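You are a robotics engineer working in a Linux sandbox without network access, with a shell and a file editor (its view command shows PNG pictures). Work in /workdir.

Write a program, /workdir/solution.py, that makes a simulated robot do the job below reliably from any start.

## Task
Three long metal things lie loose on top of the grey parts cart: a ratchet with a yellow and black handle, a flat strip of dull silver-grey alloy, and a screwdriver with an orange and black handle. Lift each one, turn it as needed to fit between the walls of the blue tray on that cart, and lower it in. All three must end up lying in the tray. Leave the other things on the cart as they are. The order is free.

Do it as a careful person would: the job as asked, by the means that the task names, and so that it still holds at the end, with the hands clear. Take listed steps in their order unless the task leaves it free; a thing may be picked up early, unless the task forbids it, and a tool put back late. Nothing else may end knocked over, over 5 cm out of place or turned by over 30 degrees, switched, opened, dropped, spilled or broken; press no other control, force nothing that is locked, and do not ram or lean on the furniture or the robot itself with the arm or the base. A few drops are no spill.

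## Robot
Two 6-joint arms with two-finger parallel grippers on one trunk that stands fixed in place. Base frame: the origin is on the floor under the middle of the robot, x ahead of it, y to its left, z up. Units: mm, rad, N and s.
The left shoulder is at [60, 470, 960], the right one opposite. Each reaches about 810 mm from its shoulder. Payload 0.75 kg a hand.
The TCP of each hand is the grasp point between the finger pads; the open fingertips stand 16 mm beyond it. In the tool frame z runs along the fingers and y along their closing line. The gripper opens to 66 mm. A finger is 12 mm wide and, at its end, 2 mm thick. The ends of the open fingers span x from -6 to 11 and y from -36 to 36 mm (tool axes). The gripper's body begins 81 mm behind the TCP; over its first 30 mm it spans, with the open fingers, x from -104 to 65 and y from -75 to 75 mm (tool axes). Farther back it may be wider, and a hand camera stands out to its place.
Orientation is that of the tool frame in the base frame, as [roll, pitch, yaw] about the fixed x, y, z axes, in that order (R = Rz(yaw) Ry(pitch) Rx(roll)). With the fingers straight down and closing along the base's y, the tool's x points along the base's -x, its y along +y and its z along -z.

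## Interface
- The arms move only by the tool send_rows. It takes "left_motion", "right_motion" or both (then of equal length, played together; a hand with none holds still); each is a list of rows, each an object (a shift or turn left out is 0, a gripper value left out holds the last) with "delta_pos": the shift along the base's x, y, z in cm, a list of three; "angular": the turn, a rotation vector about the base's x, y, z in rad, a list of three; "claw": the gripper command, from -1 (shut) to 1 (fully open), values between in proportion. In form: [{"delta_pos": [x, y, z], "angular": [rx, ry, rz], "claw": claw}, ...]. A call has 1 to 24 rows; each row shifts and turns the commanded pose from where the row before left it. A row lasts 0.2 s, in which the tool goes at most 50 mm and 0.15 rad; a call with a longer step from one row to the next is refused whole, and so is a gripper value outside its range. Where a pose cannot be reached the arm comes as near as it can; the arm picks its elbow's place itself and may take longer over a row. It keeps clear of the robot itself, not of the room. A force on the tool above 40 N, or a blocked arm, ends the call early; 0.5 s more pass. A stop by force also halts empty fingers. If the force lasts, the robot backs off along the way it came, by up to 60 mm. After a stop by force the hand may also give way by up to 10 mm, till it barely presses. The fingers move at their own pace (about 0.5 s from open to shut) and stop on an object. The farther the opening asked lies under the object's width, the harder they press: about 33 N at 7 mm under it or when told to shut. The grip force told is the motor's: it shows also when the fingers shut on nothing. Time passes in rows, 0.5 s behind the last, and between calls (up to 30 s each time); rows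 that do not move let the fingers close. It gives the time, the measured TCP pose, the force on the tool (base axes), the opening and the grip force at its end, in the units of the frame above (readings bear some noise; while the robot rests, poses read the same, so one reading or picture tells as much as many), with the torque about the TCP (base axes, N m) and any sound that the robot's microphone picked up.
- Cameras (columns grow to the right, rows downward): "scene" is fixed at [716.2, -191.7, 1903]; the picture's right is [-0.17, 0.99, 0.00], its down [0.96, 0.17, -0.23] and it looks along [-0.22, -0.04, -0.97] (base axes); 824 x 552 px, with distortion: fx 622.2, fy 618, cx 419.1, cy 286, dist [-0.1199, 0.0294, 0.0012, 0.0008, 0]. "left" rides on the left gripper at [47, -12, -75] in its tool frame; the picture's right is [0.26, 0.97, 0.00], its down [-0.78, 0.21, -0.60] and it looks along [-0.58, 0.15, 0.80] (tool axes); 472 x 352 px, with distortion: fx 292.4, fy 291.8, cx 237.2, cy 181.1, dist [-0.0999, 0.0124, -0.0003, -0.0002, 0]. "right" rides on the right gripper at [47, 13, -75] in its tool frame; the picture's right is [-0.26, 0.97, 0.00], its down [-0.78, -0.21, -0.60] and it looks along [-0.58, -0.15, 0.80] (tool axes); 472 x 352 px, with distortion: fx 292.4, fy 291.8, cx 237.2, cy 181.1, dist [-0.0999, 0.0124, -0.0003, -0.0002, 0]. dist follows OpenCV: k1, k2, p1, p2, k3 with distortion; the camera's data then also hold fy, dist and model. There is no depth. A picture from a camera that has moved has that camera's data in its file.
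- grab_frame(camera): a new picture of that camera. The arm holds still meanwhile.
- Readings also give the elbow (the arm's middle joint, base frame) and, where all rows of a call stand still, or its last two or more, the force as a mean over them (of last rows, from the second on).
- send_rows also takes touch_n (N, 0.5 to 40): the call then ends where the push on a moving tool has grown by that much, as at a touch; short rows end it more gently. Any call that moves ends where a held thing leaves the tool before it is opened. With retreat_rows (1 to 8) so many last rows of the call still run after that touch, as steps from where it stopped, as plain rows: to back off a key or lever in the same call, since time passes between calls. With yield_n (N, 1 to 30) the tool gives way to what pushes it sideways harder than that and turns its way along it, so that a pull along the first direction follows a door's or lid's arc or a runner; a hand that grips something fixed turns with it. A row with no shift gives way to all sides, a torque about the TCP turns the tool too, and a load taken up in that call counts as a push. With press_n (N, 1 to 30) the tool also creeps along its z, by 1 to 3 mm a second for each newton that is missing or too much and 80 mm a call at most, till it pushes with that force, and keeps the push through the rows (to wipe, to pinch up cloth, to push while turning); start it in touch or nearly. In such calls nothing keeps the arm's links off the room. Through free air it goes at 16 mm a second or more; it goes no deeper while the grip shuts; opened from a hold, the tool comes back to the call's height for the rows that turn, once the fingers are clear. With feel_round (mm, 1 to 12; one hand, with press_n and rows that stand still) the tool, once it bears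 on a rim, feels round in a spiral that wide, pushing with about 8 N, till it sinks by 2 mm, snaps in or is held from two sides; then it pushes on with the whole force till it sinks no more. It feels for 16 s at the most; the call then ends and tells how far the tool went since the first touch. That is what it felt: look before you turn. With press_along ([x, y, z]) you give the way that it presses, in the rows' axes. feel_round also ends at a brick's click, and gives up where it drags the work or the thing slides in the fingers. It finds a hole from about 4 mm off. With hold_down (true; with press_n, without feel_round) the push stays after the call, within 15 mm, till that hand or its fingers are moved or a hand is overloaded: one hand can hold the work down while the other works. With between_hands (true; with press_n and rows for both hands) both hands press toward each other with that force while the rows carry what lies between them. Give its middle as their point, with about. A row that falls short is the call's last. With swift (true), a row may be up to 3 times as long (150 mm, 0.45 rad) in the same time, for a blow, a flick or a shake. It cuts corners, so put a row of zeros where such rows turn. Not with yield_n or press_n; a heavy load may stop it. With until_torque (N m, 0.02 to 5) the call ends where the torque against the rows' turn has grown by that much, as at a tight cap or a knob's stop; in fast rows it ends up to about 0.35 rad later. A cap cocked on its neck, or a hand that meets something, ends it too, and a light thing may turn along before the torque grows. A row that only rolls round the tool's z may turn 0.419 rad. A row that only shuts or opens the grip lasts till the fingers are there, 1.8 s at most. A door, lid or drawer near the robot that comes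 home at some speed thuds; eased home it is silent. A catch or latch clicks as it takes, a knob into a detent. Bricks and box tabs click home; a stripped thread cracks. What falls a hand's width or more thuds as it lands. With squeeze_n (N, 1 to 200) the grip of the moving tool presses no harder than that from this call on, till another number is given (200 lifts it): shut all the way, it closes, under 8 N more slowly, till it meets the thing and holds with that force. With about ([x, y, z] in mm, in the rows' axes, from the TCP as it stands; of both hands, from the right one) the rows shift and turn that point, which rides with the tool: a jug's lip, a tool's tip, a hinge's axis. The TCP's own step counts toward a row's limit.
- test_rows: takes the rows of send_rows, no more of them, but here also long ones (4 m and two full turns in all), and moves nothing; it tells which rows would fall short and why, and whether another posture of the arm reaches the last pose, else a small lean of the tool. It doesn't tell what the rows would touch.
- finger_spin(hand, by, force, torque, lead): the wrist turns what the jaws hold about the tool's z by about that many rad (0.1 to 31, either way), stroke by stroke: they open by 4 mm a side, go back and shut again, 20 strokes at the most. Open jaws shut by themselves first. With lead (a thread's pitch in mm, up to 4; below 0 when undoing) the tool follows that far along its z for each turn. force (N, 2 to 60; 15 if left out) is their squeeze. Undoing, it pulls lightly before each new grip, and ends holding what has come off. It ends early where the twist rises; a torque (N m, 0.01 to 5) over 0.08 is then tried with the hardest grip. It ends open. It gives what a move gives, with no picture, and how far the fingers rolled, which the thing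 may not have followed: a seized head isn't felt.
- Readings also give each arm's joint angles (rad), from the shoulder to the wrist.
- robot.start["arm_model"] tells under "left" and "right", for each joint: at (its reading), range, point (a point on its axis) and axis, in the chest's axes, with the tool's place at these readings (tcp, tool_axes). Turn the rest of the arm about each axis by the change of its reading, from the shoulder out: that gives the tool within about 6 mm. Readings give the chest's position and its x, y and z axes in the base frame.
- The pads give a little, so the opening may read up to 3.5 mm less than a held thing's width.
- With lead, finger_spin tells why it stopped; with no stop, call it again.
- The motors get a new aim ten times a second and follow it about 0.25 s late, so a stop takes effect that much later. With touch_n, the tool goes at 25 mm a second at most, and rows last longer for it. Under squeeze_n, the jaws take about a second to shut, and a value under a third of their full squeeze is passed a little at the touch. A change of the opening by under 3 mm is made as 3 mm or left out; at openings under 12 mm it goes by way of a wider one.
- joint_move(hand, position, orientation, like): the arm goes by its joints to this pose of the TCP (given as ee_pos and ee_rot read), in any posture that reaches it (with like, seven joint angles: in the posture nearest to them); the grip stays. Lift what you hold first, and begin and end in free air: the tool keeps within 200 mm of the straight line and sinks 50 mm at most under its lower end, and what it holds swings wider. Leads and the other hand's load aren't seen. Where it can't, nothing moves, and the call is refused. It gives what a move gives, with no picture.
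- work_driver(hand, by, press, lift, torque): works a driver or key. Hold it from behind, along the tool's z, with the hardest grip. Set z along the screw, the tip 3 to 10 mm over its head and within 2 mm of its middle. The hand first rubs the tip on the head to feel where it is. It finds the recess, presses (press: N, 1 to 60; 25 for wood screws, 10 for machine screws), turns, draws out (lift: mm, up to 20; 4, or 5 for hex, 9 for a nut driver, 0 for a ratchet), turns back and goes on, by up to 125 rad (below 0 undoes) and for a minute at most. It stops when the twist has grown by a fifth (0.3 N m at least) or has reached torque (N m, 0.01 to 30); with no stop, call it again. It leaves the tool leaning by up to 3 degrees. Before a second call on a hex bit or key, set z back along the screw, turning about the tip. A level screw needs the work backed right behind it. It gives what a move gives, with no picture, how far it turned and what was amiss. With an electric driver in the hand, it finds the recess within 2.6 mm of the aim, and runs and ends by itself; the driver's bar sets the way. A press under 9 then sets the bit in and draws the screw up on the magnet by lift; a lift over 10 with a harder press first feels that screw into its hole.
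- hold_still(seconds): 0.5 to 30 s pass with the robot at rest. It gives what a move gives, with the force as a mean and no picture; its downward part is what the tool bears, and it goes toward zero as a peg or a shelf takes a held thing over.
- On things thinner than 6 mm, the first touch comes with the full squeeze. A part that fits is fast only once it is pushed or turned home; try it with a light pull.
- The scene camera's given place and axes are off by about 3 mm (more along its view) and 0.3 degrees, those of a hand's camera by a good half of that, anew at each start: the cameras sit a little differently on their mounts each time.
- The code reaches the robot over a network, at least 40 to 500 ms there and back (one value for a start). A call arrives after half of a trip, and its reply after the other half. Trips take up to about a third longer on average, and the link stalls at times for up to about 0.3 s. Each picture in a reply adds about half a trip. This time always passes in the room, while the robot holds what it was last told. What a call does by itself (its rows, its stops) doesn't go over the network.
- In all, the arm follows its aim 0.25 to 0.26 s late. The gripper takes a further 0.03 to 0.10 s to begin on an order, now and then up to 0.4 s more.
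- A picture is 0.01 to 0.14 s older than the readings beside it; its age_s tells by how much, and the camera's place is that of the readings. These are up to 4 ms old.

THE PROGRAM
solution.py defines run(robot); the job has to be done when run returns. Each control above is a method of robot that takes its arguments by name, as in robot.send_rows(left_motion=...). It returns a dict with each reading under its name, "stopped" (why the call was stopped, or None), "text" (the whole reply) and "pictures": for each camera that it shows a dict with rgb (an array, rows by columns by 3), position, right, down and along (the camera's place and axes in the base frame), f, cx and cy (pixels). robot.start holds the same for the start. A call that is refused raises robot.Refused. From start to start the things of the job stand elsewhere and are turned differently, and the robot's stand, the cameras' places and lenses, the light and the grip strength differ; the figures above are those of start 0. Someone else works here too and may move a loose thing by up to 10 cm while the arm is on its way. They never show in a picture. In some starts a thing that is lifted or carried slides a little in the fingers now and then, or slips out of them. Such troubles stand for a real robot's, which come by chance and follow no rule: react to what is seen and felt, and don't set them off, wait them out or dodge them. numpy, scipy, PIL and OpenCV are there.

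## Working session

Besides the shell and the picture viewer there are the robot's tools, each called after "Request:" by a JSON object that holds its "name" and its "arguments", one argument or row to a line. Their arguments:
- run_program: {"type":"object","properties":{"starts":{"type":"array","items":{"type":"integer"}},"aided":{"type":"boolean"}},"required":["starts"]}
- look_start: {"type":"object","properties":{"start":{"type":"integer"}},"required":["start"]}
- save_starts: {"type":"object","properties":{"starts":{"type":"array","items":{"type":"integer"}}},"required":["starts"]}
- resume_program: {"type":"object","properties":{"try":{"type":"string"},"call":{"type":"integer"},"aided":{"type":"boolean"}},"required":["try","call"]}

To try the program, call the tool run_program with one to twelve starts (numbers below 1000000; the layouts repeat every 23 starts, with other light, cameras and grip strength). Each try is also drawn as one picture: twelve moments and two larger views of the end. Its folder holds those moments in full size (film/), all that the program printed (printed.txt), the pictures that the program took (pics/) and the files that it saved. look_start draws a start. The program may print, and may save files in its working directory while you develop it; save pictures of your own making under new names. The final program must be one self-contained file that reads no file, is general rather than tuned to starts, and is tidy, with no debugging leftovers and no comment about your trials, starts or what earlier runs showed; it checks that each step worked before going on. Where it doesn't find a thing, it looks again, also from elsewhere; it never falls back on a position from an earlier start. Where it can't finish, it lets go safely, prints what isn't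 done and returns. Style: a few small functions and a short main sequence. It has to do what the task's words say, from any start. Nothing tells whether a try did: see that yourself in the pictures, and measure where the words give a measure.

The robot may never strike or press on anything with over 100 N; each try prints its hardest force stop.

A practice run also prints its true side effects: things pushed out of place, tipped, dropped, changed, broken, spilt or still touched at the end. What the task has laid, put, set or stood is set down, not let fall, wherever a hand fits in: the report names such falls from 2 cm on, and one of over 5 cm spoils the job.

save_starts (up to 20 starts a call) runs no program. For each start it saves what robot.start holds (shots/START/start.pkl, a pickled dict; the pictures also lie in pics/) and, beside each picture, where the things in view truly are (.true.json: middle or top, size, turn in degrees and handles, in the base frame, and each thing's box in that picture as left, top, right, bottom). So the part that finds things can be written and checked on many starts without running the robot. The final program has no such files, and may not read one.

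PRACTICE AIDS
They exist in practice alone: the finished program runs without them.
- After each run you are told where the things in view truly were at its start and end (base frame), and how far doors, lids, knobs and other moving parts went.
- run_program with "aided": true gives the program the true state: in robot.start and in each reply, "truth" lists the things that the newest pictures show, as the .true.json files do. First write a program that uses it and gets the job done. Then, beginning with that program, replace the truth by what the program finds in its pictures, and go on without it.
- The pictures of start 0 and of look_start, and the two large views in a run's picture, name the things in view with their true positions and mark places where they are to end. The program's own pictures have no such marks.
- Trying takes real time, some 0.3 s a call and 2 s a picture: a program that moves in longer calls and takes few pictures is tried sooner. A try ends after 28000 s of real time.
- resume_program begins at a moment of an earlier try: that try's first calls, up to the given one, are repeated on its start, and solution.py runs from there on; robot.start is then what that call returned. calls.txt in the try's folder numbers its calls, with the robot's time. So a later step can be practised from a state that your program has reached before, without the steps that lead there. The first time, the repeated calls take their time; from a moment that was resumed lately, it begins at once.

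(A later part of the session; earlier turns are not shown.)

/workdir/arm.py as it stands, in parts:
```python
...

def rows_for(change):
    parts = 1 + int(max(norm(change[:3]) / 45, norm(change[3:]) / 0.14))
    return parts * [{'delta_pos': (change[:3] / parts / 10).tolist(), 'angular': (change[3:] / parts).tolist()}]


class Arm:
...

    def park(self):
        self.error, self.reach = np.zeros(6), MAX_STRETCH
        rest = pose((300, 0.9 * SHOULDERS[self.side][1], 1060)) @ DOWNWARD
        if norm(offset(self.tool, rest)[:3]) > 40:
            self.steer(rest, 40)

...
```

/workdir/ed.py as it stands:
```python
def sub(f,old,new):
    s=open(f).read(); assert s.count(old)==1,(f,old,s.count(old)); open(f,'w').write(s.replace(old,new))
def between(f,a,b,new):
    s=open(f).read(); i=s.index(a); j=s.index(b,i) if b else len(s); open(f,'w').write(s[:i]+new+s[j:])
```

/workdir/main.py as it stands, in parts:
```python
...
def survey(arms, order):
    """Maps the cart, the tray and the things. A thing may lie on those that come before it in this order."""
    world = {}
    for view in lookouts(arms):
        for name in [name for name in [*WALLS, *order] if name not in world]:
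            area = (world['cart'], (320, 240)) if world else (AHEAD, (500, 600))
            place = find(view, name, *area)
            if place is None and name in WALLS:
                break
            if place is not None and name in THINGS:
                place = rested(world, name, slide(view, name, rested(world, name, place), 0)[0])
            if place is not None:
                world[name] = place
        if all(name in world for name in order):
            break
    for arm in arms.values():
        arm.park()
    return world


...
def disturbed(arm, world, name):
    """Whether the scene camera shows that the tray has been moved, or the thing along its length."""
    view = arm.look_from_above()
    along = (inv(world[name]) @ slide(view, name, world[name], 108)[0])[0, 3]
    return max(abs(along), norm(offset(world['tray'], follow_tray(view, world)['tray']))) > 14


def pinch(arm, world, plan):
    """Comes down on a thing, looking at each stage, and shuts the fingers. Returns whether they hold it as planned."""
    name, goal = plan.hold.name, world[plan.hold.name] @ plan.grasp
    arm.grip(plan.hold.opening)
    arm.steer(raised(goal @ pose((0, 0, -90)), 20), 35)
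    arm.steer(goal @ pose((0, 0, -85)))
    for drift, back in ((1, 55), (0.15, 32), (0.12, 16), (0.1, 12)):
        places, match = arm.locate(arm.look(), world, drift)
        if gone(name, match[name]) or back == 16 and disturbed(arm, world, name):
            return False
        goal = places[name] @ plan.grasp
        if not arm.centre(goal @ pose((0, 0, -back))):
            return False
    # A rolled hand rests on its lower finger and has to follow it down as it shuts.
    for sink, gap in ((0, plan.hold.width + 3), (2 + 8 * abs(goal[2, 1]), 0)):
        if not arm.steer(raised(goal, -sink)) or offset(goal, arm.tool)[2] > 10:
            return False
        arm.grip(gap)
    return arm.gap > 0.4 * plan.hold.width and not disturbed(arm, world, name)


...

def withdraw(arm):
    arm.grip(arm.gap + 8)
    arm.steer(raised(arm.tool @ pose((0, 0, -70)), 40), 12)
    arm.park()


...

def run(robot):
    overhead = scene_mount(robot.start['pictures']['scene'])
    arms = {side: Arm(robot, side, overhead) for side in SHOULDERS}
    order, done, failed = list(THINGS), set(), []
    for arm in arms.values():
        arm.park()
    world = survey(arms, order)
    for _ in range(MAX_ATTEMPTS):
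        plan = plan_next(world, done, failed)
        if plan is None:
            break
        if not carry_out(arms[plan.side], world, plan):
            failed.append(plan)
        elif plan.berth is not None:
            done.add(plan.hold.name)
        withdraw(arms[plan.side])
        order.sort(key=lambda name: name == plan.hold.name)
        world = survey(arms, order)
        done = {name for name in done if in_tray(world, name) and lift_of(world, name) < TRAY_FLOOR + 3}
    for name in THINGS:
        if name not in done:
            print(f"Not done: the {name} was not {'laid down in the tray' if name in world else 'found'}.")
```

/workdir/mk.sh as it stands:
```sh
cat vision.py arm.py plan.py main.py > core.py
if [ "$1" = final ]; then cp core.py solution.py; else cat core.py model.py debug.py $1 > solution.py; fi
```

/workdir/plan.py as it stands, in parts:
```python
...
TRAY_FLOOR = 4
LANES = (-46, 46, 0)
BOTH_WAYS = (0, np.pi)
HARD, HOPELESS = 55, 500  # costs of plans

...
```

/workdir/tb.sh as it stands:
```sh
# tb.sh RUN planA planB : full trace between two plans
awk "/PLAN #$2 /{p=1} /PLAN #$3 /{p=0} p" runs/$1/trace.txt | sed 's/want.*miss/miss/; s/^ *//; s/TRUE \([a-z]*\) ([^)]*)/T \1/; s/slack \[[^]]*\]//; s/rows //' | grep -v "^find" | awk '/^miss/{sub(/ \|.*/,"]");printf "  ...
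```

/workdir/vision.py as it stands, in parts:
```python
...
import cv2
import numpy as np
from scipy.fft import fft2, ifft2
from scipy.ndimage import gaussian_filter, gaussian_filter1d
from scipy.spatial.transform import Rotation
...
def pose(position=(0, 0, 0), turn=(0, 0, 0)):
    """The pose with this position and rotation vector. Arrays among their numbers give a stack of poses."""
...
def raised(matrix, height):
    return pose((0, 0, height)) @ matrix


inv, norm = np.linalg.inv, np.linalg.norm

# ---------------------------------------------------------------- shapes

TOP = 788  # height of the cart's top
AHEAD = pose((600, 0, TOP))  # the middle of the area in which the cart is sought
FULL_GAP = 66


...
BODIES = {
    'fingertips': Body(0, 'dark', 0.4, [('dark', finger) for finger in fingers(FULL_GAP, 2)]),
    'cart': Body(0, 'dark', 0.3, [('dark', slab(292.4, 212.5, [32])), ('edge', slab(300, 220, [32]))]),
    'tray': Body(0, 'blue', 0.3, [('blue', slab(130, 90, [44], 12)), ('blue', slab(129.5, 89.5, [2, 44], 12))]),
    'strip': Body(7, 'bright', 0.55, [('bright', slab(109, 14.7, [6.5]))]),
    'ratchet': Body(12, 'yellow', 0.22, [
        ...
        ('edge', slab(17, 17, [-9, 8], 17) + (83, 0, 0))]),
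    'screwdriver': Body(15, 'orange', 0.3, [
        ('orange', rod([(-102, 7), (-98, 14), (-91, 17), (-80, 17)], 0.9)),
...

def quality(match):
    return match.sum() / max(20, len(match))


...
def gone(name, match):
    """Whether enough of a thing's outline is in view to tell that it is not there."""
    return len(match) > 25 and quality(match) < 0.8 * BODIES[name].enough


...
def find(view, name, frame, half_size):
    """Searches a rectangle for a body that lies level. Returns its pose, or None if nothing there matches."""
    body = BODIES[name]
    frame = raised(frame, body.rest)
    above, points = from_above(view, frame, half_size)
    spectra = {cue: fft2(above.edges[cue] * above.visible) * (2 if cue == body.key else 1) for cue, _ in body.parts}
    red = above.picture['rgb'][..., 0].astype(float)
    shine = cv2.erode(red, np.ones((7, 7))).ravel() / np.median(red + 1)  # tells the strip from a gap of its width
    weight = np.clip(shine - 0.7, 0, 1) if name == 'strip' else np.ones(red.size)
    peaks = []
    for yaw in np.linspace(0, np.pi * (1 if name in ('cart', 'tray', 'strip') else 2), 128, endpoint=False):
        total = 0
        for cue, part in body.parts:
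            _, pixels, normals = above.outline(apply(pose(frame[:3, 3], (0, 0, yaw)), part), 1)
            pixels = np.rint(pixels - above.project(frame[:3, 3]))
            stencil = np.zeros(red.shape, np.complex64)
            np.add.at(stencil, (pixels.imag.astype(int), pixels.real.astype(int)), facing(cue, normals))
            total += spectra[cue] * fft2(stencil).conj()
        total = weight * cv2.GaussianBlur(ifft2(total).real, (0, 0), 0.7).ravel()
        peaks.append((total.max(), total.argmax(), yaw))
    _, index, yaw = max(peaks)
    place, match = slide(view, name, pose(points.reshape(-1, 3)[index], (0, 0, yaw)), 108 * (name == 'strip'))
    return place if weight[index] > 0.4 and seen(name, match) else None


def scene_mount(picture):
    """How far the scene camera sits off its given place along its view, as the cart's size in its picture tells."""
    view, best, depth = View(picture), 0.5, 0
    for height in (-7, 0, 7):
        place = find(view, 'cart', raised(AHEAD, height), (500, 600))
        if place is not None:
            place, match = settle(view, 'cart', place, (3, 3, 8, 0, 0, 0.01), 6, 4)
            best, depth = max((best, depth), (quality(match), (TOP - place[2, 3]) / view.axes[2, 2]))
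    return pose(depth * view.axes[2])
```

View /workdir/r.png

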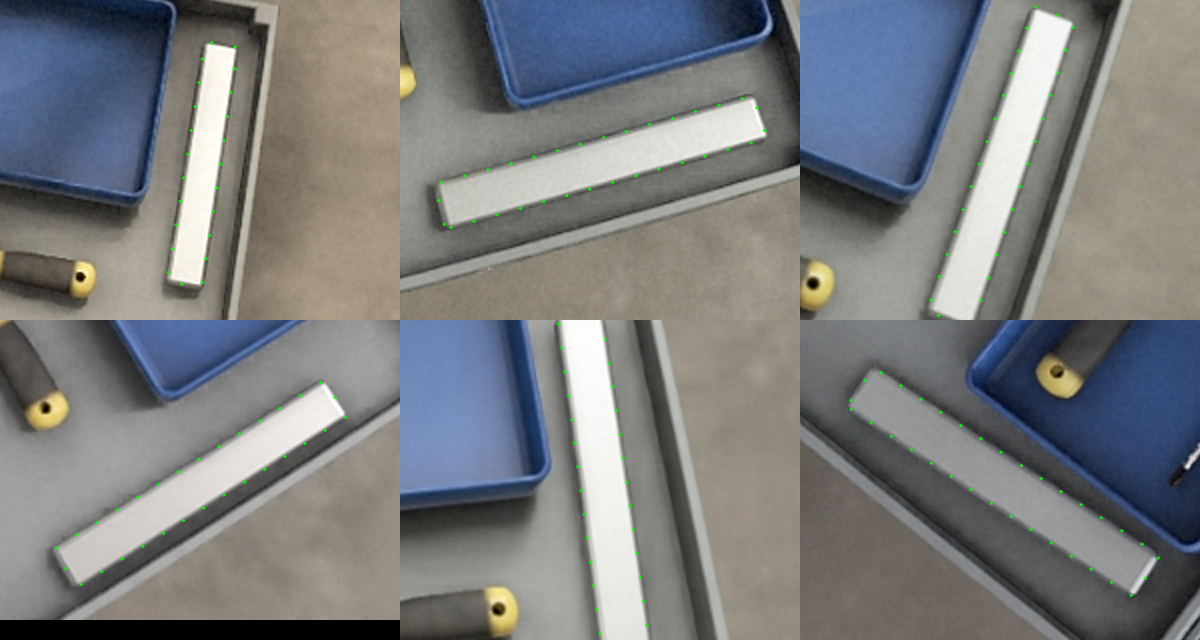

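```bash
cd /workdir && export OMP_NUM_THREADS=1; python - <<'E'
from ed import *
sub('vision.py',"weight[index] > 0.4 and","weight[index] > 0.35 and")
sub('vision.py',"'orange', 0.3, [","'orange', 0.27, [")
sub('vision.py',"'bright', 0.55, [","'bright', 0.5, [")
sub('vision.py',"< 0.8 * BODIES","< 0.9 * BODIES")
E
sh mk.sh; python -c "import core"
```

```text
(no output)
```

Request:
{"name": "run_program", "arguments": {
  "starts": [65,66],
  "aided": true
}}

```text
start 65: the program ran to its end; ended at 213 s after 125 calls; force stops 0; side effects: none; picture: runs/024_start65/film.png
truly, at the start (base frame, mm): ratchet middle [564.0, -19.0, 804.0], turned -140.0 degrees; parts tray middle [462.0, 104.0, 811.0], turned -50.0 degrees; dull alloy trim strip middle [622.0, 185.0, 795.0], turned -50.0 degrees; cross screwdriver middle [353.0, -38.0, 803.0], turned -50.0 degrees; shampoo bottle middle [629.0, -316.0, 885.0], turned -140.0 degrees
truly, at the end (base frame, mm): ratchet middle [495.0, 67.0, 808.0], turned -142.0 degrees; parts tray middle [465.0, 101.0, 811.0], turned -50.0 degrees; dull alloy trim strip middle [435.0, 141.0, 799.0], turned 39.0 degrees; cross screwdriver middle [465.0, 105.0, 807.0], turned 39.0 degrees
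PLAN #3 strip  11.4 l1 s  41 p -12 at   1  44 | st 556 tw  -29 r  -1 c  3 | st 519 tw   95 r  -6 c  8
PLAN #44 ratch   6.7 r1 s  32 p -33 at  -2 -40 | st 539 tw   -5 r   0 c 25 | st 556 tw  -25 r   1 c  7
PLAN #84 screw   8.0 l0 s -39 p   4 at   0   2 | st 535 tw   10 r  -2 c  3 | st 552 tw   88 r   2 c  6

start 66: the program ran to its end; ended at 240 s after 136 calls; force stops 0; side effects: none; picture: runs/024_start66/film.png
truly, at the start (base frame, mm): ratchet middle [628.0, -54.0, 804.0], turned -131.0 degrees; parts tray middle [507.0, 50.0, 811.0], turned -41.0 degrees; dull alloy trim strip middle [651.0, 157.0, 795.0], turned -41.0 degrees; cross screwdriver middle [423.0, -108.0, 803.0], turned -41.0 degrees
truly, at the end (base frame, mm): ratchet middle [472.0, 80.0, 808.0], turned -132.0 degrees; parts tray middle [505.0, 53.0, 811.0], turned -40.0 degrees; dull alloy trim strip middle [507.0, 52.0, 799.0], turned -130.0 degrees; cross screwdriver middle [536.0, 22.0, 807.0], turned -131.0 degrees
PLAN #3 screw  23.1 r0 s -41 p  22 at  -3  44 | st 520 tw -107 r  -1 c  1 | st 567 tw    3 r   9 c  7
  pinch False 11
PLAN #15 screw  22.3 l0 s -38 p  19 at  -3 -40 | st 566 tw   31 r  10 c  2 | st 556 tw -122 r  30 c 12
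PLAN #54 strip  19.4 l1 s  47 p -19 at   1   3 | st 561 tw  -17 r  -1 c  2 | st 544 tw -114 r -19 c  8
PLAN #95 ratch  10.5 r1 s  34 p -34 at   0  43 | st 560 tw   20 r   6 c 21 | st 543 tw   -3 r  -2 c  4
```

```bash
cd /workdir && ls runs | tail -4
```

```text
022_start63
022_start64
024_start65
024_start66
```

Request:
{"name": "run_program", "arguments": {
  "starts": [67,68,69,70,71,72,73,74,75,76,77,78],
  "aided": true
}}

```text
start 67: the program ran to its end; ended at 219 s after 134 calls; force stops 0; side effects: none; picture: runs/025_start67/film.png
truly, at the start (base frame, mm): ratchet middle [593.0, -74.0, 804.0], turned -135.0 degrees; parts tray middle [480.0, 39.0, 811.0], turned -45.0 degrees; dull alloy trim strip middle [632.0, 135.0, 795.0], turned -45.0 degrees; cross screwdriver middle [384.0, -113.0, 803.0], turned -45.0 degrees
truly, at the end (base frame, mm): ratchet middle [441.0, 73.0, 808.0], turned -135.0 degrees; parts tray middle [480.0, 40.0, 811.0], turned -45.0 degrees; dull alloy trim strip middle [477.0, 41.0, 799.0], turned -135.0 degrees; cross screwdriver middle [514.0, 6.0, 807.0], turned 46.0 degrees; shampoo bottle middle [685.0, -364.0, 885.0], turned -135.0 degrees
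PLAN #3 strip  17.4 l1 s  47 p -16 at  -1   2 | st 562 tw  -20 r  -0 c  2 | st 551 tw -111 r -15 c 23
PLAN #48 screw  18.8 r0 s -40 p  17 at  -1 -47 | st 508 tw -112 r  -2 c  2 | st 564 tw   -9 r  -8 c  4
PLAN #90 ratch   7.6 r1 s  33 p -25 at  -2  49 | st 553 tw   15 r  -3 c 32 | st 549 tw  -10 r  -8 c  4

start 68: the program ran to its end; ended at 205 s after 123 calls; force stops 0; side effects: none; picture: runs/025_start68/film.png
truly, at the start (base frame, mm): ratchet middle [585.0, -51.0, 804.0], turned -132.0 degrees; parts tray middle [466.0, 57.0, 811.0], turned -42.0 degrees; dull alloy trim strip middle [614.0, 159.0, 795.0], turned -42.0 degrees; cross screwdriver middle [378.0, -100.0, 803.0], turned -42.0 degrees
truly, at the end (base frame, mm): ratchet middle [504.0, 23.0, 808.0], turned -134.0 degrees; parts tray middle [466.0, 57.0, 811.0], turned -42.0 degrees; dull alloy trim strip middle [467.0, 55.0, 799.0], turned -131.0 degrees; cross screwdriver middle [433.0, 87.0, 807.0], turned 48.0 degrees; shampoo bottle middle [691.0, -336.0, 885.0], turned -132.0 degrees
PLAN #3 screw  14.9 r0 s -39 p  17 at  -1  44 | st 498 tw -110 r  -1 c  2 | st 560 tw   -3 r  11 c  7
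PLAN #44 strip  12.2 l1 s  30 p -15 at  -1  -3 | st 554 tw  -16 r   0 c  2 | st 548 tw -103 r -10 c  8
PLAN #82 ratch   5.2 r1 s  32 p -24 at  -2 -49 | st 552 tw    5 r  11 c 19 | st 547 tw   -7 r   8 c  5

start 69: the program ran to its end; ended at 212 s after 126 calls; force stops 0; side effects: none; picture: runs/025_start69/film.png
truly, at the start (base frame, mm): ratchet middle [601.0, -42.0, 804.0], turned -141.0 degrees; parts tray middle [500.0, 82.0, 811.0], turned -51.0 degrees; dull alloy trim strip middle [660.0, 162.0, 795.0], turned -51.0 degrees; cross screwdriver middle [389.0, -60.0, 803.0], turned -51.0 degrees
truly, at the end (base frame, mm): ratchet middle [496.0, 82.0, 808.0], turned -140.0 degrees; parts tray middle [499.0, 83.0, 811.0], turned -51.0 degrees; dull alloy trim strip middle [473.0, 117.0, 799.0], turned 39.0 degrees; cross screwdriver middle [530.0, 46.0, 807.0], turned 40.0 degrees; shampoo bottle middle [663.0, -340.0, 885.0], turned -141.0 degrees
PLAN #3 strip  23.1 l1 s  52 p -20 at  -0  41 | st 567 tw  -33 r  -1 c  2 | st 543 tw  100 r  -1 c  6
PLAN #49 screw  12.6 l0 s -40 p   7 at  -1 -46 | st 558 tw    7 r  -2 c  2 | st 549 tw   93 r -22 c 13
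PLAN #86 ratch  23.9 r1 s  33 p -34 at  -5  -1 | st 551 tw  -10 r  10 c 16 | st 571 tw  -28 r   8 c  2

start 70: the program ran to its end; ended at 257 s after 127 calls; force stops 0; side effects: none; picture: runs/025_start70/film.png
truly, at the start (base frame, mm): ratchet middle [605.0, -111.0, 804.0], turned -134.0 degrees; parts tray middle [491.0, 1.0, 811.0], turned -44.0 degrees; dull alloy trim strip middle [642.0, 98.0, 795.0], turned -44.0 degrees; cross screwdriver middle [397.0, -152.0, 803.0], turned -44.0 degrees; shampoo bottle middle [700.0, -400.0, 885.0], turned -134.0 degrees
truly, at the end (base frame, mm): ratchet middle [527.0, -32.0, 808.0], turned -134.0 degrees; parts tray middle [491.0, 2.0, 811.0], turned -44.0 degrees; dull alloy trim strip middle [489.0, -1.0, 799.0], turned -134.0 degrees; cross screwdriver middle [452.0, 35.0, 807.0], turned 46.0 degrees; shampoo bottle middle [700.0, -400.0, 885.0], turned -134.0 degrees
PLAN #3 strip  30.8 l1 s  53 p -21 at  -2   4 | st 569 tw  -18 r  -0 c  1 | st 556 tw -121 r -25 c 10
PLAN #43 screw  17.0 r0 s -41 p  14 at  -4  48 | st 479 tw -106 r  -1 c  2 | st 553 tw   -1 r   9 c  3
PLAN #80 ratch   3.6 r1 s  33 p -23 at   1 -49 | st 546 tw    9 r   9 c 19 | st 540 tw   -4 r   8 c  6
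  pinch False 84
PLAN #88 ratch   7.9 r1 s  31 p -20 at  -1 -47 | st 541 tw   -3 r   7 c 33 | st 546 tw   -1 r   6 c  6

start 71: the program ran to its end; ended at 206 s after 123 calls; force stops 0; side effects: none; picture: runs/025_start71/film.png
truly, at the start (base frame, mm): ratchet middle [580.0, 7.0, 804.0], turned -132.0 degrees; parts tray middle [461.0, 114.0, 811.0], turned -42.0 degrees; dull alloy trim strip middle [608.0, 217.0, 795.0], turned -42.0 degrees; cross screwdriver middle [374.0, -44.0, 803.0], turned -42.0 degrees
truly, at the end (base frame, mm): ratchet middle [458.0, 112.0, 808.0], turned -132.0 degrees; parts tray middle [462.0, 114.0, 811.0], turned -42.0 degrees; dull alloy trim strip middle [426.0, 143.0, 799.0], turned 48.0 degrees; cross screwdriver middle [497.0, 83.0, 807.0], turned 45.0 degrees
PLAN #3 ratch   8.9 r1 s  34 p -34 at  -3  -2 | st 557 tw    2 r   7 c 20 | st 560 tw  -17 r   0 c  7
PLAN #42 screw   7.8 l0 s -39 p   3 at  -1 -47 | st 546 tw   18 r  -2 c  3 | st 544 tw   97 r -10 c  6
PLAN #81 strip   7.6 l1 s  33 p  -4 at  -1  46 | st 548 tw  -19 r  -1 c  4 | st 510 tw   97 r  -6 c  6

start 72: the program ran to its end; ended at 275 s after 130 calls; force stops 0; side effects: none; picture: runs/025_start72/film.png
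truly, at the start (base frame, mm): ratchet middle [556.0, 48.0, 804.0], turned -134.0 degrees; parts tray middle [441.0, 159.0, 811.0], turned -44.0 degrees; dull alloy trim strip middle [591.0, 257.0, 795.0], turned -44.0 degrees; cross screwdriver middle [348.0, 6.0, 803.0], turned -44.0 degrees; shampoo bottle middle [652.0, -241.0, 885.0], turned -134.0 degrees; grease tin middle [735.0, -140.0, 828.0], turned -134.0 degrees
truly, at the end (base frame, mm): ratchet middle [408.0, 188.0, 808.0], turned 49.0 degrees; parts tray middle [444.0, 157.0, 811.0], turned -44.0 degrees; dull alloy trim strip middle [445.0, 158.0, 799.0], turned 46.0 degrees; cross screwdriver middle [472.0, 126.0, 807.0], turned -133.0 degrees; shampoo bottle middle [654.0, -242.0, 885.0], turned -134.0 degrees
PLAN #3 screw   6.4 l0 s -40 p   3 at   0 -44 | st 499 tw   16 r  -1 c  3 | st 511 tw   92 r  -7 c  8
  pinch False 9
PLAN #13 screw  21.4 l0 s -40 p  10 at   1 -46 | st 552 tw   29 r  23 c  1 | st 476 tw -123 r  22 c 15
PLAN #55 strip   6.0 l1 s  22 p  -4 at   1   3 | st 543 tw  -25 r   0 c  4 | st 500 tw   91 r  -2 c  8
PLAN #92 ratch   6.9 l0 s  32 p  -0 at   0  50 | st 557 tw  -91 r  27 c  6 | st 521 tw   83 r  20 c  6

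start 73: the program ran to its end; ended at 225 s after 119 calls; force stops 0; side effects: none; picture: runs/025_start73/film.png
truly, at the start (base frame, mm): ratchet middle [616.0, -74.0, 804.0], turned -135.0 degrees; parts tray middle [502.0, 38.0, 811.0], turned -45.0 degrees; dull alloy trim strip middle [653.0, 135.0, 795.0], turned -45.0 degrees; cross screwdriver middle [408.0, -115.0, 803.0], turned -45.0 degrees
truly, at the end (base frame, mm): ratchet middle [463.0, 72.0, 808.0], turned -135.0 degrees; parts tray middle [501.0, 41.0, 811.0], turned -44.0 degrees; dull alloy trim strip middle [498.0, 39.0, 799.0], turned -135.0 degrees; cross screwdriver middle [531.0, 3.0, 807.0], turned 42.0 degrees
PLAN #3 strip  23.4 l1 s  51 p -19 at  -1   3 | st 566 tw  -21 r  -1 c  2 | st 553 tw -118 r -20 c 18
PLAN #45 screw  24.1 r0 s -41 p  17 at  -9 -47 | st 513 tw -109 r  -1 c  2 | st 566 tw   -6 r  -9 c  3
PLAN #82 ratch   9.8 r1 s  31 p -30 at  -2  47 | st 551 tw   11 r   6 c 24 | st 549 tw   -6 r  -6 c  4

start 74: the program ran to its end; ended at 355 s after 205 calls; force stops 0; side effects: none; picture: runs/025_start74/film.png
truly, at the start (base frame, mm): ratchet middle [594.0, 55.0, 804.0], turned -134.0 degrees; parts tray middle [480.0, 167.0, 811.0], turned -44.0 degrees; dull alloy trim strip middle [631.0, 264.0, 795.0], turned -44.0 degrees; cross screwdriver middle [386.0, 15.0, 803.0], turned -44.0 degrees; shampoo bottle middle [689.0, -234.0, 885.0], turned -134.0 degrees
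truly, at the end (base frame, mm): ratchet middle [492.0, 102.0, 808.0], turned -135.0 degrees; parts tray middle [505.0, 122.0, 811.0], turned -43.0 degrees; dull alloy trim strip middle [474.0, 152.0, 799.0], turned 47.0 degrees; cross screwdriver middle [538.0, 85.0, 807.0], turned -134.0 degrees
PLAN #3 ratch   8.1 l0 s  33 p   0 at  -1 -45 | st 563 tw  -97 r  31 c  6 | st 451 tw -100 r  30 c 22
  pinch False 14
PLAN #19 screw  37.4 l0 s -38 p  -6 at  -2 -47 | st 546 tw   17 r   9 c -1 | st 546 tw  -95 r  20 c 12
PLAN #64 strip   3.3 l1 s  21 p  -9 at   0  44 | st 549 tw  -25 r  -5 c  6 | st 540 tw   93 r  -6 c  8
PLAN #108 ratch 159.6 r0 s  55 p -38 PULL  45  14 | st 578 tw -157 r -25 c -2 | st 536 tw -142 r -25 c -6
  pinch False 128
PLAN #133 ratch 167.4 r1 s  55 p -39 PULL  93   7 | st 577 tw   25 r -27 c -2 | st 488 tw   54 r -27 c -3
PLAN #164 ratch  53.5 r1 s  37 p -35 at -16  -2 | st 514 tw   27 r -14 c  1 | st 573 tw  -14 r  -3 c  2

start 75: the program ran to its end; ended at 220 s after 135 calls; force stops 0; side effects: none; picture: runs/025_start75/film.png
truly, at the start (base frame, mm): ratchet middle [613.0, 97.0, 804.0], turned -128.0 degrees; parts tray middle [487.0, 197.0, 811.0], turned -38.0 degrees; dull alloy trim strip middle [627.0, 309.0, 795.0], turned -38.0 degrees; cross screwdriver middle [410.0, 34.0, 803.0], turned -38.0 degrees; measuring set case middle [604.0, -860.0, 820.0], turned -128.0 degrees
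truly, at the end (base frame, mm): ratchet middle [525.0, 166.0, 808.0], turned 52.0 degrees; parts tray middle [486.0, 197.0, 811.0], turned -38.0 degrees; dull alloy trim strip middle [451.0, 224.0, 799.0], turned -128.0 degrees; cross screwdriver middle [487.0, 195.0, 807.0], turned 53.0 degrees
PLAN #3 strip   6.4 l1 s  29 p  -5 at  -1  45 | st 545 tw  -25 r  -0 c  4 | st 494 tw -103 r   7 c  8
PLAN #46 screw   7.2 l0 s -41 p  -4 at   0  -4 | st 530 tw   11 r  -1 c  3 | st 518 tw   86 r   2 c  6
PLAN #91 ratch  13.9 l1 s  32 p  -0 at   1 -44 | st 562 tw   86 r  29 c  7 | st 554 tw  -98 r  -0 c  9

start 76: the program ran to its end; ended at 260 s after 131 calls; force stops 0; side effects: none; picture: runs/025_start76/film.png
truly, at the start (base frame, mm): ratchet middle [601.0, -52.0, 804.0], turned -141.0 degrees; parts tray middle [501.0, 73.0, 811.0], turned -51.0 degrees; dull alloy trim strip middle [663.0, 151.0, 795.0], turned -51.0 degrees; cross screwdriver middle [389.0, -68.0, 803.0], turned -51.0 degrees; shampoo bottle middle [660.0, -351.0, 885.0], turned -141.0 degrees; grease tin middle [755.0, -262.0, 828.0], turned -141.0 degrees
truly, at the end (base frame, mm): ratchet middle [531.0, 30.0, 808.0], turned -143.0 degrees; parts tray middle [502.0, 73.0, 811.0], turned -52.0 degrees; dull alloy trim strip middle [503.0, 75.0, 799.0], turned 39.0 degrees; cross screwdriver middle [479.0, 110.0, 807.0], turned 35.0 degrees; shampoo bottle middle [660.0, -351.0, 885.0], turned -141.0 degrees
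PLAN #3 strip  24.6 l1 s  53 p -21 at   2   2 | st 568 tw  -34 r  -0 c  1 | st 555 tw  103 r   8 c 26
PLAN #49 screw  18.4 l0 s -38 p   9 at  -0  48 | st 558 tw    8 r  -2 c  3 | st 546 tw   91 r   3 c  3
  NOT FOUND #76 tray
PLAN #92 ratch   9.9 r1 s  31 p -32 at   0 -49 | st 548 tw   -2 r   2 c 25 | st 564 tw  -25 r   9 c  4

start 77: the program ran to its end; ended at 253 s after 123 calls; force stops 0; side effects: none; picture: runs/025_start77/film.png
truly, at the start (base frame, mm): ratchet middle [580.0, -20.0, 804.0], turned -137.0 degrees; parts tray middle [471.0, 98.0, 811.0], turned -47.0 degrees; dull alloy trim strip middle [627.0, 187.0, 795.0], turned -47.0 degrees; cross screwdriver middle [370.0, -50.0, 803.0], turned -47.0 degrees; measuring set case middle [518.0, -943.0, 820.0], turned -137.0 degrees
truly, at the end (base frame, mm): ratchet middle [468.0, 91.0, 808.0], turned -138.0 degrees; parts tray middle [472.0, 98.0, 811.0], turned -48.0 degrees; dull alloy trim strip middle [438.0, 130.0, 799.0], turned 44.0 degrees; cross screwdriver middle [509.0, 64.0, 807.0], turned 41.0 degrees; shampoo bottle middle [660.0, -314.0, 885.0], turned -137.0 degrees
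PLAN #3 strip  11.6 l1 s  38 p -14 at   1  46 | st 555 tw  -27 r  -0 c  2 | st 541 tw   97 r  -9 c  7
PLAN #44 screw   8.6 l0 s -41 p   6 at   1 -45 | st 546 tw   12 r  -2 c  3 | st 543 tw   95 r -16 c 13
PLAN #82 ratch  16.3 r1 s  32 p -33 at  -6  -1 | st 546 tw   -8 r   9 c 18 | st 565 tw  -28 r   9 c  2

start 78: the program ran to its end; ended at 238 s after 138 calls; force stops 0; side effects: none; picture: runs/025_start78/film.png
truly, at the start (base frame, mm): ratchet middle [582.0, 28.0, 804.0], turned -132.0 degrees; parts tray middle [464.0, 136.0, 811.0], turned -42.0 degrees; dull alloy trim strip middle [612.0, 238.0, 795.0], turned -42.0 degrees; cross screwdriver middle [376.0, -20.0, 803.0], turned -42.0 degrees; shampoo bottle middle [687.0, -258.0, 885.0], turned -132.0 degrees
truly, at the end (base frame, mm): ratchet middle [524.0, 90.0, 808.0], turned -133.0 degrees; parts tray middle [485.0, 113.0, 811.0], turned -42.0 degrees; dull alloy trim strip middle [484.0, 116.0, 799.0], turned -132.0 degrees; cross screwdriver middle [453.0, 145.0, 807.0], turned 49.0 degrees
PLAN #3 ratch  10.5 l0 s  31 p   0 at  -1 -43 | st 569 tw  -91 r  32 c  6 | st 463 tw  -90 r  28 c 21
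  pinch False 10
PLAN #15 ratch  19.9 r1 s  33 p -40 at  10 -40 | st 562 tw   23 r -14 c  6 | st 566 tw   -9 r  -1 c  6
PLAN #54 screw   9.2 l0 s -40 p   1 at   1  43 | st 536 tw   17 r   0 c  3 | st 529 tw   94 r   6 c  8
PLAN #95 strip   6.5 l1 s  26 p  -5 at   3   2 | st 552 tw  -21 r  -2 c  4 | st 530 tw  -99 r  -6 c  6
```

```bash
cd /workdir; grep -E "TRUE tray|PLAN|TRUE ratchet|find #[0-9]* cart" runs/025_start74/trace.txt | sed 's/^ *//' | cut -c1-110; sh tb.sh 025_start74 108 133 | tail -14
```

```text
TRUE ratchet (594.0, 55.0, 804.0) uvz [ 0. -0. 16.] yaw 0.0 tilt 0 z 0.0..33.0
TRUE tray (480.0, 167.0, 811.0) uvz [ 0. -0. 23.] yaw -44.0 tilt 0 z 0.0..45.0
find #3 cart [611.8  36.1 788. ] 135.6 pitch 0
PLAN #3 ratch   8.1 l0 s  33 p   0 at  -1 -45 | st 563 tw  -97 r  31 c  6 | st 451 tw -100 r  30 c 22
TRUE tray (502.0, 129.0, 811.0) uvz [ 0. -0. 23.] yaw -44.0 tilt 0 z 0.0..45.0
TRUE tray (508.0, 123.0, 811.0) uvz [-0.  0. 23.] yaw -43.0 tilt 0 z 0.0..45.0
find #19 cart [611.8  36.1 788. ] 135.6 pitch 0
PLAN #19 screw  37.4 l0 s -38 p  -6 at  -2 -47 | st 546 tw   17 r   9 c -1 | st 546 tw  -95 r  20 c 12
TRUE tray (508.0, 125.0, 811.0) uvz [-0.  0. 23.] yaw -43.0 tilt 0 z 0.0..45.0
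find #64 cart [612.2  35.7 788. ] 135.6 pitch 0
PLAN #64 strip   3.3 l1 s  21 p  -9 at   0  44 | st 549 tw  -25 r  -5 c  6 | st 540 tw   93 r  -6 c  8
find #108 cart [612.2  35.7 788. ] 135.5 pitch 0
PLAN #108 ratch 159.6 r0 s  55 p -38 PULL  45  14 | st 578 tw -157 r -25 c -2 | st 536 tw -142 r -25 c -6
find #133 cart [611.9  36.  788. ] 135.6 pitch 0
PLAN #133 ratch 167.4 r1 s  55 p -39 PULL  93   7 | st 577 tw   25 r -27 c -2 | st 488 tw   54 r -27 c -3
TRUE ratchet (537.0, -12.0, 804.0) uvz [114.6 -80.4  16. ] yaw -91.0 tilt 0 z 0.0..33.0
find #164 cart [611.9  36.  788. ] 135.6 pitch 0
PLAN #164 ratch  53.5 r1 s  37 p -35 at -16  -2 | st 514 tw   27 r -14 c  1 | st 573 tw  -14 r  -3 c  2
TRUE ratchet (538.0, -12.0, 804.0) uvz [115.4 -79.7  16. ] yaw -91.0 tilt 2 z -1.0..33.0
TRUE ratchet (538.0, -13.0, 887.0) uvz [116.1 -80.5  99. ] yaw -92.0 tilt 11 z 75.0..123.0
TRUE ratchet (499.0, 104.0, 888.0) uvz [  7.7 -21.5 100. ] yaw -93.0 tilt 5 z 75.0..126.0
TRUE ratchet (497.0, 107.0, 869.0) uvz [  4.2 -20.7  81. ] yaw -93.0 tilt 5 z 57.0..106.0
TRUE ratchet (498.0, 109.0, 857.0) uvz [  3.6 -18.5  69. ] yaw -92.0 tilt 5 z 45.0..93.0
TRUE ratchet (492.0, 102.0, 808.0) uvz [  4.  -27.7  20. ] yaw -92.0 tilt 0 z 4.0..37.0
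TRUE tray (505.0, 122.0, 811.0) uvz [ 0.  0. 23.] yaw -43.0 tilt 0 z 0.0..45.0
find #205 cart [611.9  36.  788. ] 135.5 pitch 0
slide #120 ratchet -0.1
#121 r 4 z 32.2 F [-17.6 -13.3 5.9] gap 28.1 st 560 miss [-2.5 0.4 0.9]
#122 r 1 z 30.8 F [-21.4 -15.2 4.3] gap 28.1 st 564 miss [1.7 0.1 -0.5]
#123 r 1 z 32.0 F [23.1 14.6 -5.9] gap 28.1 st 562 miss [2.3 -0.9 0.7]
locate #124 err [-1.8 2.5 0.4 | -2.8 -1.2 4.2] tra 0.50/88 rat 0.29/25 scr 0.26/61 str 0.90/126
#125 r 2 z 30.0 F [-18.1 -14.8 6.3] gap 28.1 st 565 miss [0.3 1.3 1.5]
#126 r 3 z 27.8 F [-17.9 -14.9 10.6] gap 27.9 st 571 miss [3.7 -0.8 7.9]
#127 r 2 z 27.8 F [ 5.2 -0.5 9.5] gap 17.8 st 572 
#128 r 4 z 30.8 F [22. 11.3 19.2] gap 17.8 st 568 miss [4.9 -0.7 16.2]
pinch False 128
#129 r 2 z 30.8 F [ 4.7 -0.4 18.2] gap 25.9 st 568 
#130 r 11 z 91.0 F [19.5 12.7 -6.7] gap 25.9 st 533 miss [-7.6 -0.2 -28.5]
#131 r 24 z 228.3 F [13.6 5.3 2.2] gap 25.9 st 396 
#132 r 9 z 294.0 F [ 2.3 2.1 -8.5] gap 25.9 st 398 miss [1.0 1.6 22.0]
```

View /workdir/runs/025_start74/film.png

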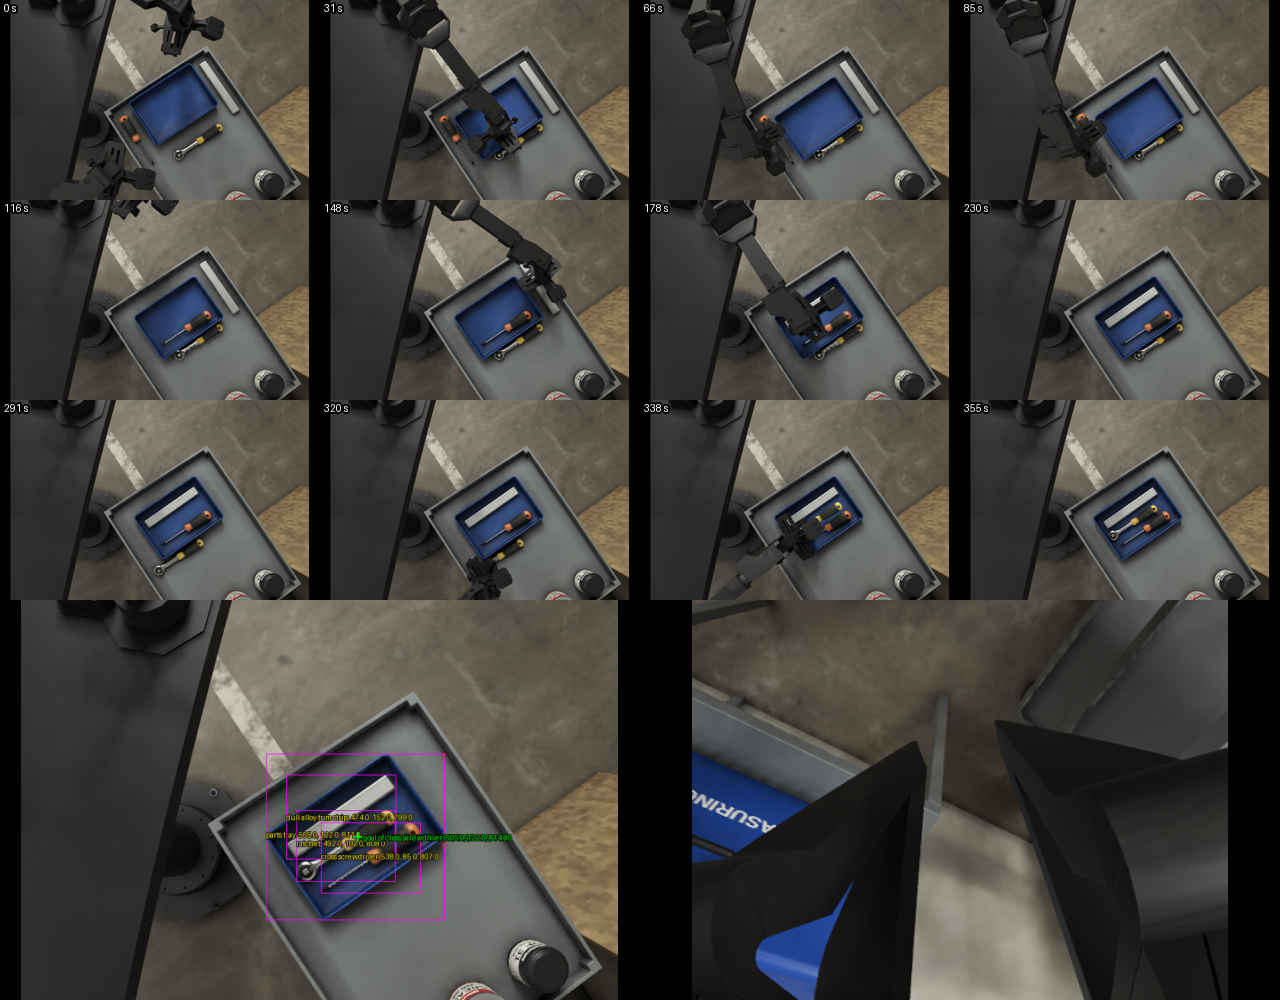

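```bash
cd /workdir && sh tb.sh 025_start74 3 19; sh tb.sh 025_start74 164 999 | sed -n '/pinch True/,$p' | cut -c1-110
```

```text
PLAN #3 ratch 8.1 l0 s 33 p 0 at -1 -45 | st 563 tw -97 r 31 c 6 | st 451 tw -100 r 30 c 22
#4 l 2 z 274.7 F [11.2 -1.5 4.5] gap 28.1 st 388 
#5 l 24 z 155.2 F [-11.3 7.5 -1.1] gap 28.1 st 456 
#6 l 12 z 103.2 F [-15.6 12.4 1.7] gap 28.1 st 534 miss [0.0 2.3 -14.8]
#7 l 5 z 87.4 F [ 5.8 -4. 3.1] gap 28.1 st 524 miss [-2.7 3.2 -6.3]
T tray uvz [ 0. -0. 23.] yaw -44.0 tilt 0 z 0.0..45.0
locate #8 err [-3.7 0.5 6.8 | 0.2 -1.3 -1.1] car 0.68/83 tra 0.19/70 rat 0.52/28
#9 l 6 z 72.4 F [-18.1 13.2 1. ] gap 28.1 st 545 miss [0.7 -1.7 4.7]
#10 l 1 z 66.5 F [ 1.6 -3.1 6.2] gap 28.1 st 542 miss [-0.9 0.7 -1.2]
locate #11 err [-4.8 1.5 7.5 | 0.4 -1.4 -0.8] car 0.75/77 tra 0.19/74 rat 0.52/40
#12 l 4 z 49.5 F [-20. 14.4 3.5] gap 28.1 st 554 miss [-0.2 0.2 1.4]
T tray uvz [-0. 0. 23.] yaw -43.0 tilt 0 z 0.0..45.0
locate #13 err [-4.5 1.9 7.3 | 0.4 -1.3 -1.2] car 0.72/64 tra 0.03/77 rat 0.32/49
slide #14 ratchet 1.0
pinch False 14
#15 l 2 z 48.3 F [ 2.6 -3. 1. ] gap 36.0 st 554 
#16 l 10 z 148.0 F [ 18.6 -15. -2.3] gap 36.0 st 539 miss [1.1 -2.2 -0.3]
#17 l 24 z 255.5 F [12.7 -6.2 3.2] gap 36.0 st 404 
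#18 l 7 z 290.2 F [11.7 -4.3 5.4] gap 36.0 st 394 miss [1.1 -1.4 18.2]
pinch True 184
#185 r 24 z 82.6 F [ 2.3 1.8 -13. ] gap 15.4 st 520 
#186 r 1 z 86.2 F [ 1.9 2. -12.8] gap 15.4 st 522 miss [-4.1 -1.8 -20.6]
#187 r 4 z 108.6 F [ 8.5 6.9 -9.3] gap 15.4 st 525 miss [2.2 0.0 1.8]
#188 r 2 z 105.7 F [19.2 13.5 -7.6] gap 15.4 st 522 miss [-1.6 0.4 -1.1]
T ratchet uvz [116.1 -80.5 99. ] yaw -92.0 tilt 11 z 75.0..123.0
#190 r 14 z 106.6 F [-17.6 -25.6 -2.6] gap 15.4 st 576 miss [0.9 -1.5 -0.2]
T ratchet uvz [ 7.7 -21.5 100. ] yaw -93.0 tilt 5 z 75.0..126.0
inhand #192 [-6.6 0.6 4.9 | 0.0 -3.5 0.2]
locate #192 err [-1.0 1.5 -5.3 | -3.6 -1.7 2.4] car 0.92/22 tra 0.91/184 scr 0.52/14 str 0.86/70
scene fit [3.3 3.5 -0.0 | 0.0 -0.0 -0.2] 0.33/47 at [-20. -9.9 94.4]
#193 r 7 z 84.9 F [-11.4 -14.7 1.4] gap 15.4 st 577 miss [-0.1 0.2 1.9]
T ratchet uvz [ 4.2 -20.7 81. ] yaw -93.0 tilt 5 z 57.0..106.0
inhand #195 [-8.0 0.8 4.2 | -0.0 -3.0 0.4]
locate #195 err [-0.7 1.5 -5.4 | -3.4 -1.5 2.5] car 0.89/21 tra 0.91/155 scr 0.74/28 str 0.85/71
scene fit [1.9 2.7 0.0 | -0.0 -0.0 -0.1] 0.35/39 at [-18.2 -5.4 75.9]
#196 r 3 z 72.1 F [1.9 4. 4. ] gap 15.4 st 577 miss [0.3 0.2 4.0]
T ratchet uvz [ 3.6 -18.5 69. ] yaw -92.0 tilt 5 z 45.0..93.0
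inhand #198 [0.6 0.4 5.4 | 0.0 -2.3 0.9]
locate #198 err [-0.7 1.2 -5.4 | -3.6 -1.3 2.8] car 0.47/11 tra 0.89/116 scr 0.59/26 str 0.86/72
scene fit [10.3 1.3 -0.0 | 0.0 -0.0 -0.0] 0.39/36 at [-16.7 -5.1 61.3]
#199 r 6 z 29.2 F [ -6.8 -11.9 2.1] gap 15.4 st 565 miss [-3.7 -2.6 -5.7]
#200 r 2 z 35.5 F [-18.2 -22.7 0.4] gap 15.3 st 569 miss [1.3 -0.1 0.6]
#201 r 3 z 25.0 F [1.3 1.4 7.3] gap 15.3 st 566 miss [0.6 -0.9 5.1]
put True 201
#202 r 2 z 22.8 F [3. 4.8 5.6] gap 23.4 st 566 
#203 r 9 z 119.0 F [15. 20. -4.7] gap 23.2 st 541 miss [2.1 5.5 0.1]
#204 r 22 z 293.6 F [ 2.3 2.1 -8. ] gap 23.2 st 399 miss [-0.1 1.6 21.6]
T ratchet uvz [ 4. -27.7 20. ] yaw -92.0 tilt 0 z 4.0..37.0
T tray uvz [ 0. 0. 23.] yaw -43.0 tilt 0 z 0.0..45.0
T strip uvz [-43.1 0.8 11. ] yaw 90.0 tilt 0 z 4.0..18.0
T screwdriver uvz [49.4 -4.6 19. ] yaw -91.0 tilt 0 z 4.0..35.0
```

```bash
cd /workdir && export OMP_NUM_THREADS=1; python - <<'E'
from ed import *
sub('main.py',"""        if gone(name, match[name]) or back == 16 and disturbed(arm, world, name):
            return False
""","""        if gone(name, match[name]):
            return False
        if (check or gone('tray', match['tray'])) and disturbed(arm, world, name):
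            return False
""")
sub('main.py',"for drift, back in ((1, 55), (0.15, 32), (0.12, 16), (0.1, 12)):","for drift, back, check in ((1, 55, False), (0.15, 32, False), (0.12, 16, True), (0.1, 12, False)):")
sub('vision.py',"AHEAD = pose((600, 0, TOP))  # the middle of the area in which the cart is sought\nFULL_GAP = 66\n","AHEAD, AHEAD_SIZE = pose((600, 0, TOP)), (500, 600)  # middle and half size of the area in which the cart is sought\nFULL_GAP = 66  # between the open fingers\n")
sub('vision.py',"raised(AHEAD, height), (500, 600))","raised(AHEAD, height), AHEAD_SIZE)")
sub('main.py',"(AHEAD, (500, 600))","(AHEAD, AHEAD_SIZE)")
sub('vision.py',"def quality(match):\n",'def quality(match):\n    """The mean match of an outline, less if little of it is in view."""\n')
sub('vision.py',"\n\n\ninv, norm = np.linalg.inv, np.linalg.norm\n\n","\n\n\n")
sub('vision.py',"import numpy as np\n","import numpy as np\nfrom numpy.linalg import inv, norm\n")
sub('arm.py',"def rows_for(change):\n",'def rows_for(change):\n    """Rows that make this shift and turn in steps that the robot accepts."""\n')
sub('arm.py',"    def park(self):\n",'    def park(self):\n        """Takes the hand out of the scene camera\'s and the other arm\'s way."""\n')
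sub('main.py',"def withdraw(arm):\n",'def withdraw(arm):\n    """Lets go, backs out along the fingers and parks."""\n')
sub('main.py',"def run(robot):\n",'def run(robot):\n    """Plans and moves one thing at a time, and maps the cart anew after each, until all lie in the tray."""\n')
sub('plan.py',"LANES = (-46, 46, 0)\n","LANES = (-46, 46, 0)  # across the tray, one for each thing\n")
sub('plan.py',"# costs of plans","# costs at which a plan is put off, and given up")
E
sh mk.sh final; awk 'length>120' solution.py; python -m pyflakes solution.py 2>&1 | head; python -c "import solution"; wc -l solution.py; grep -n "open(\|print(\|truth\|pickle" solution.py; sed -n '/the job$/,$p' solution.py | sed -n '50,170p'
```

```text
python3.13: No module named pyflakes
839 solution.py
839:            print(f"Not done: the {name} was not {'laid down in the tray' if name in world else 'found'}.")

def disturbed(arm, world, name):
    """Whether the scene camera shows that the tray has been moved, or the thing along its length."""
    view = arm.look_from_above()
    along = (inv(world[name]) @ slide(view, name, world[name], 108)[0])[0, 3]
    return max(abs(along), norm(offset(world['tray'], follow_tray(view, world)['tray']))) > 14


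def pinch(arm, world, plan):
    """Comes down on a thing, looking at each stage, and shuts the fingers. Returns whether they hold it as planned."""
    name, goal = plan.hold.name, world[plan.hold.name] @ plan.grasp
    arm.grip(plan.hold.opening)
    arm.steer(raised(goal @ pose((0, 0, -90)), 20), 35)
    arm.steer(goal @ pose((0, 0, -85)))
    for drift, back, check in ((1, 55, False), (0.15, 32, False), (0.12, 16, True), (0.1, 12, False)):
        places, match = arm.locate(arm.look(), world, drift)
        if gone(name, match[name]):
            return False
        if (check or gone('tray', match['tray'])) and disturbed(arm, world, name):
            return False
        goal = places[name] @ plan.grasp
        if not arm.centre(goal @ pose((0, 0, -back))):
            return False
    # A rolled hand rests on its lower finger and has to follow it down as it shuts.
    for sink, gap in ((0, plan.hold.width + 3), (2 + 8 * abs(goal[2, 1]), 0)):
        if not arm.steer(raised(goal, -sink)) or offset(goal, arm.tool)[2] > 10:
            return False
        arm.grip(gap)
    return arm.gap > 0.4 * plan.hold.width and not disturbed(arm, world, name)


def grasp_seen(view, tool, plan):
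    """The grasp as the hand camera shows it. The held thing is then hidden from the view."""
    name, place = plan.hold.name, tool @ inv(plan.grasp)
    pivot = place @ pose((plan.grasp[0, 3], 0, 0))
    place = fit(view, {name: place}, pivot, np.diag([8, 1, 3, 0, 0.08, 0.04]), (50, 12)).places[name]
    view.hide(place, [part for _, part in BODIES[name].parts], 6)
    return inv(place) @ tool


def aim_at_berth(arm, world, plan, drift):
    """Looks at the tray and the held thing. Returns the map and the tool pose that lays the thing in its berth."""
    view, above = arm.look(), arm.look_from_above()
    world, grasp = follow_tray(above, world), grasp_seen(view, arm.tool, plan)
    arm.locate(view, world, drift)
    place, match = slide(above, plan.hold.name, arm.tool @ inv(grasp), 24)
    if quality(match) > 0.5:
        grasp[:2, 3] = (inv(place) @ arm.tool)[:2, 3]
    return world, world['tray'] @ plan.berth @ displaced(plan.grasp, offset(plan.grasp, grasp) * (1, 1, 0, 0, 0, 1))


def put(arm, world, plan):
    """Lifts the pinched thing and lowers it into its berth, looking at each stage. Returns whether it got there."""
    if not arm.centre(raised(arm.tool, CARRY)):
        return False
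    world = follow_tray(arm.look_from_above(), without(world, plan.hold.name))
    if not arm.steer(raised(world['tray'] @ plan.berth @ plan.grasp, CARRY), 25):
        return False
    for drift, height in ((1, 60), (0.15, 45), (0.12, 12)):
        world, goal = aim_at_berth(arm, world, plan, drift)
        miss = offset(goal, arm.tool)
        if norm(miss[:2]) > 12:
            arm.steer(raised(goal, miss[2]))
        if not arm.centre(raised(goal, height)) or arm.gap < 4:
            return False
    return arm.steer(raised(goal, -3))


def withdraw(arm):
    """Lets go, backs out along the fingers and parks."""
    arm.grip(arm.gap + 8)
    arm.steer(raised(arm.tool @ pose((0, 0, -70)), 40), 12)
    arm.park()


def carry_out(arm, world, plan):
    """Returns whether the plan worked. A thing that does not go into the tray is laid back where it was."""
    if not pinch(arm, world, plan):
        return False
    origin, error = arm.tool, arm.error
    if plan.berth is None:
        goal = plan.place @ inv(world[plan.hold.name]) @ origin
        return all([arm.steer(raised(origin, 12)), arm.steer(raised(goal, 12)), arm.steer(goal)])
    if put(arm, world, plan):
        return True
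    if arm.gap > 4:
        arm.steer(raised(arm.tool, origin[2, 3] + CARRY - arm.tool[2, 3]))
        arm.error = error
        arm.steer(raised(origin, CARRY), 25)
        arm.steer(origin)
    return False


def run(robot):
    """Plans and moves one thing at a time, and maps the cart anew after each, until all lie in the tray."""
    overhead = scene_mount(robot.start['pictures']['scene'])
    arms = {side: Arm(robot, side, overhead) for side in SHOULDERS}
    order, done, failed = list(THINGS), set(), []
    for arm in arms.values():
        arm.park()
    world = survey(arms, order)
    for _ in range(MAX_ATTEMPTS):
        plan = plan_next(world, done, failed)
        if plan is None:
            break
        if not carry_out(arms[plan.side], world, plan):
            failed.append(plan)
        elif plan.berth is not None:
            done.add(plan.hold.name)
        withdraw(arms[plan.side])
        order.sort(key=lambda name: name == plan.hold.name)
        world = survey(arms, order)
        done = {name for name in done if in_tray(world, name) and lift_of(world, name) < TRAY_FLOOR + 3}
    for name in THINGS:
        if name not in done:
            print(f"Not done: the {name} was not {'laid down in the tray' if name in world else 'found'}.")
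```

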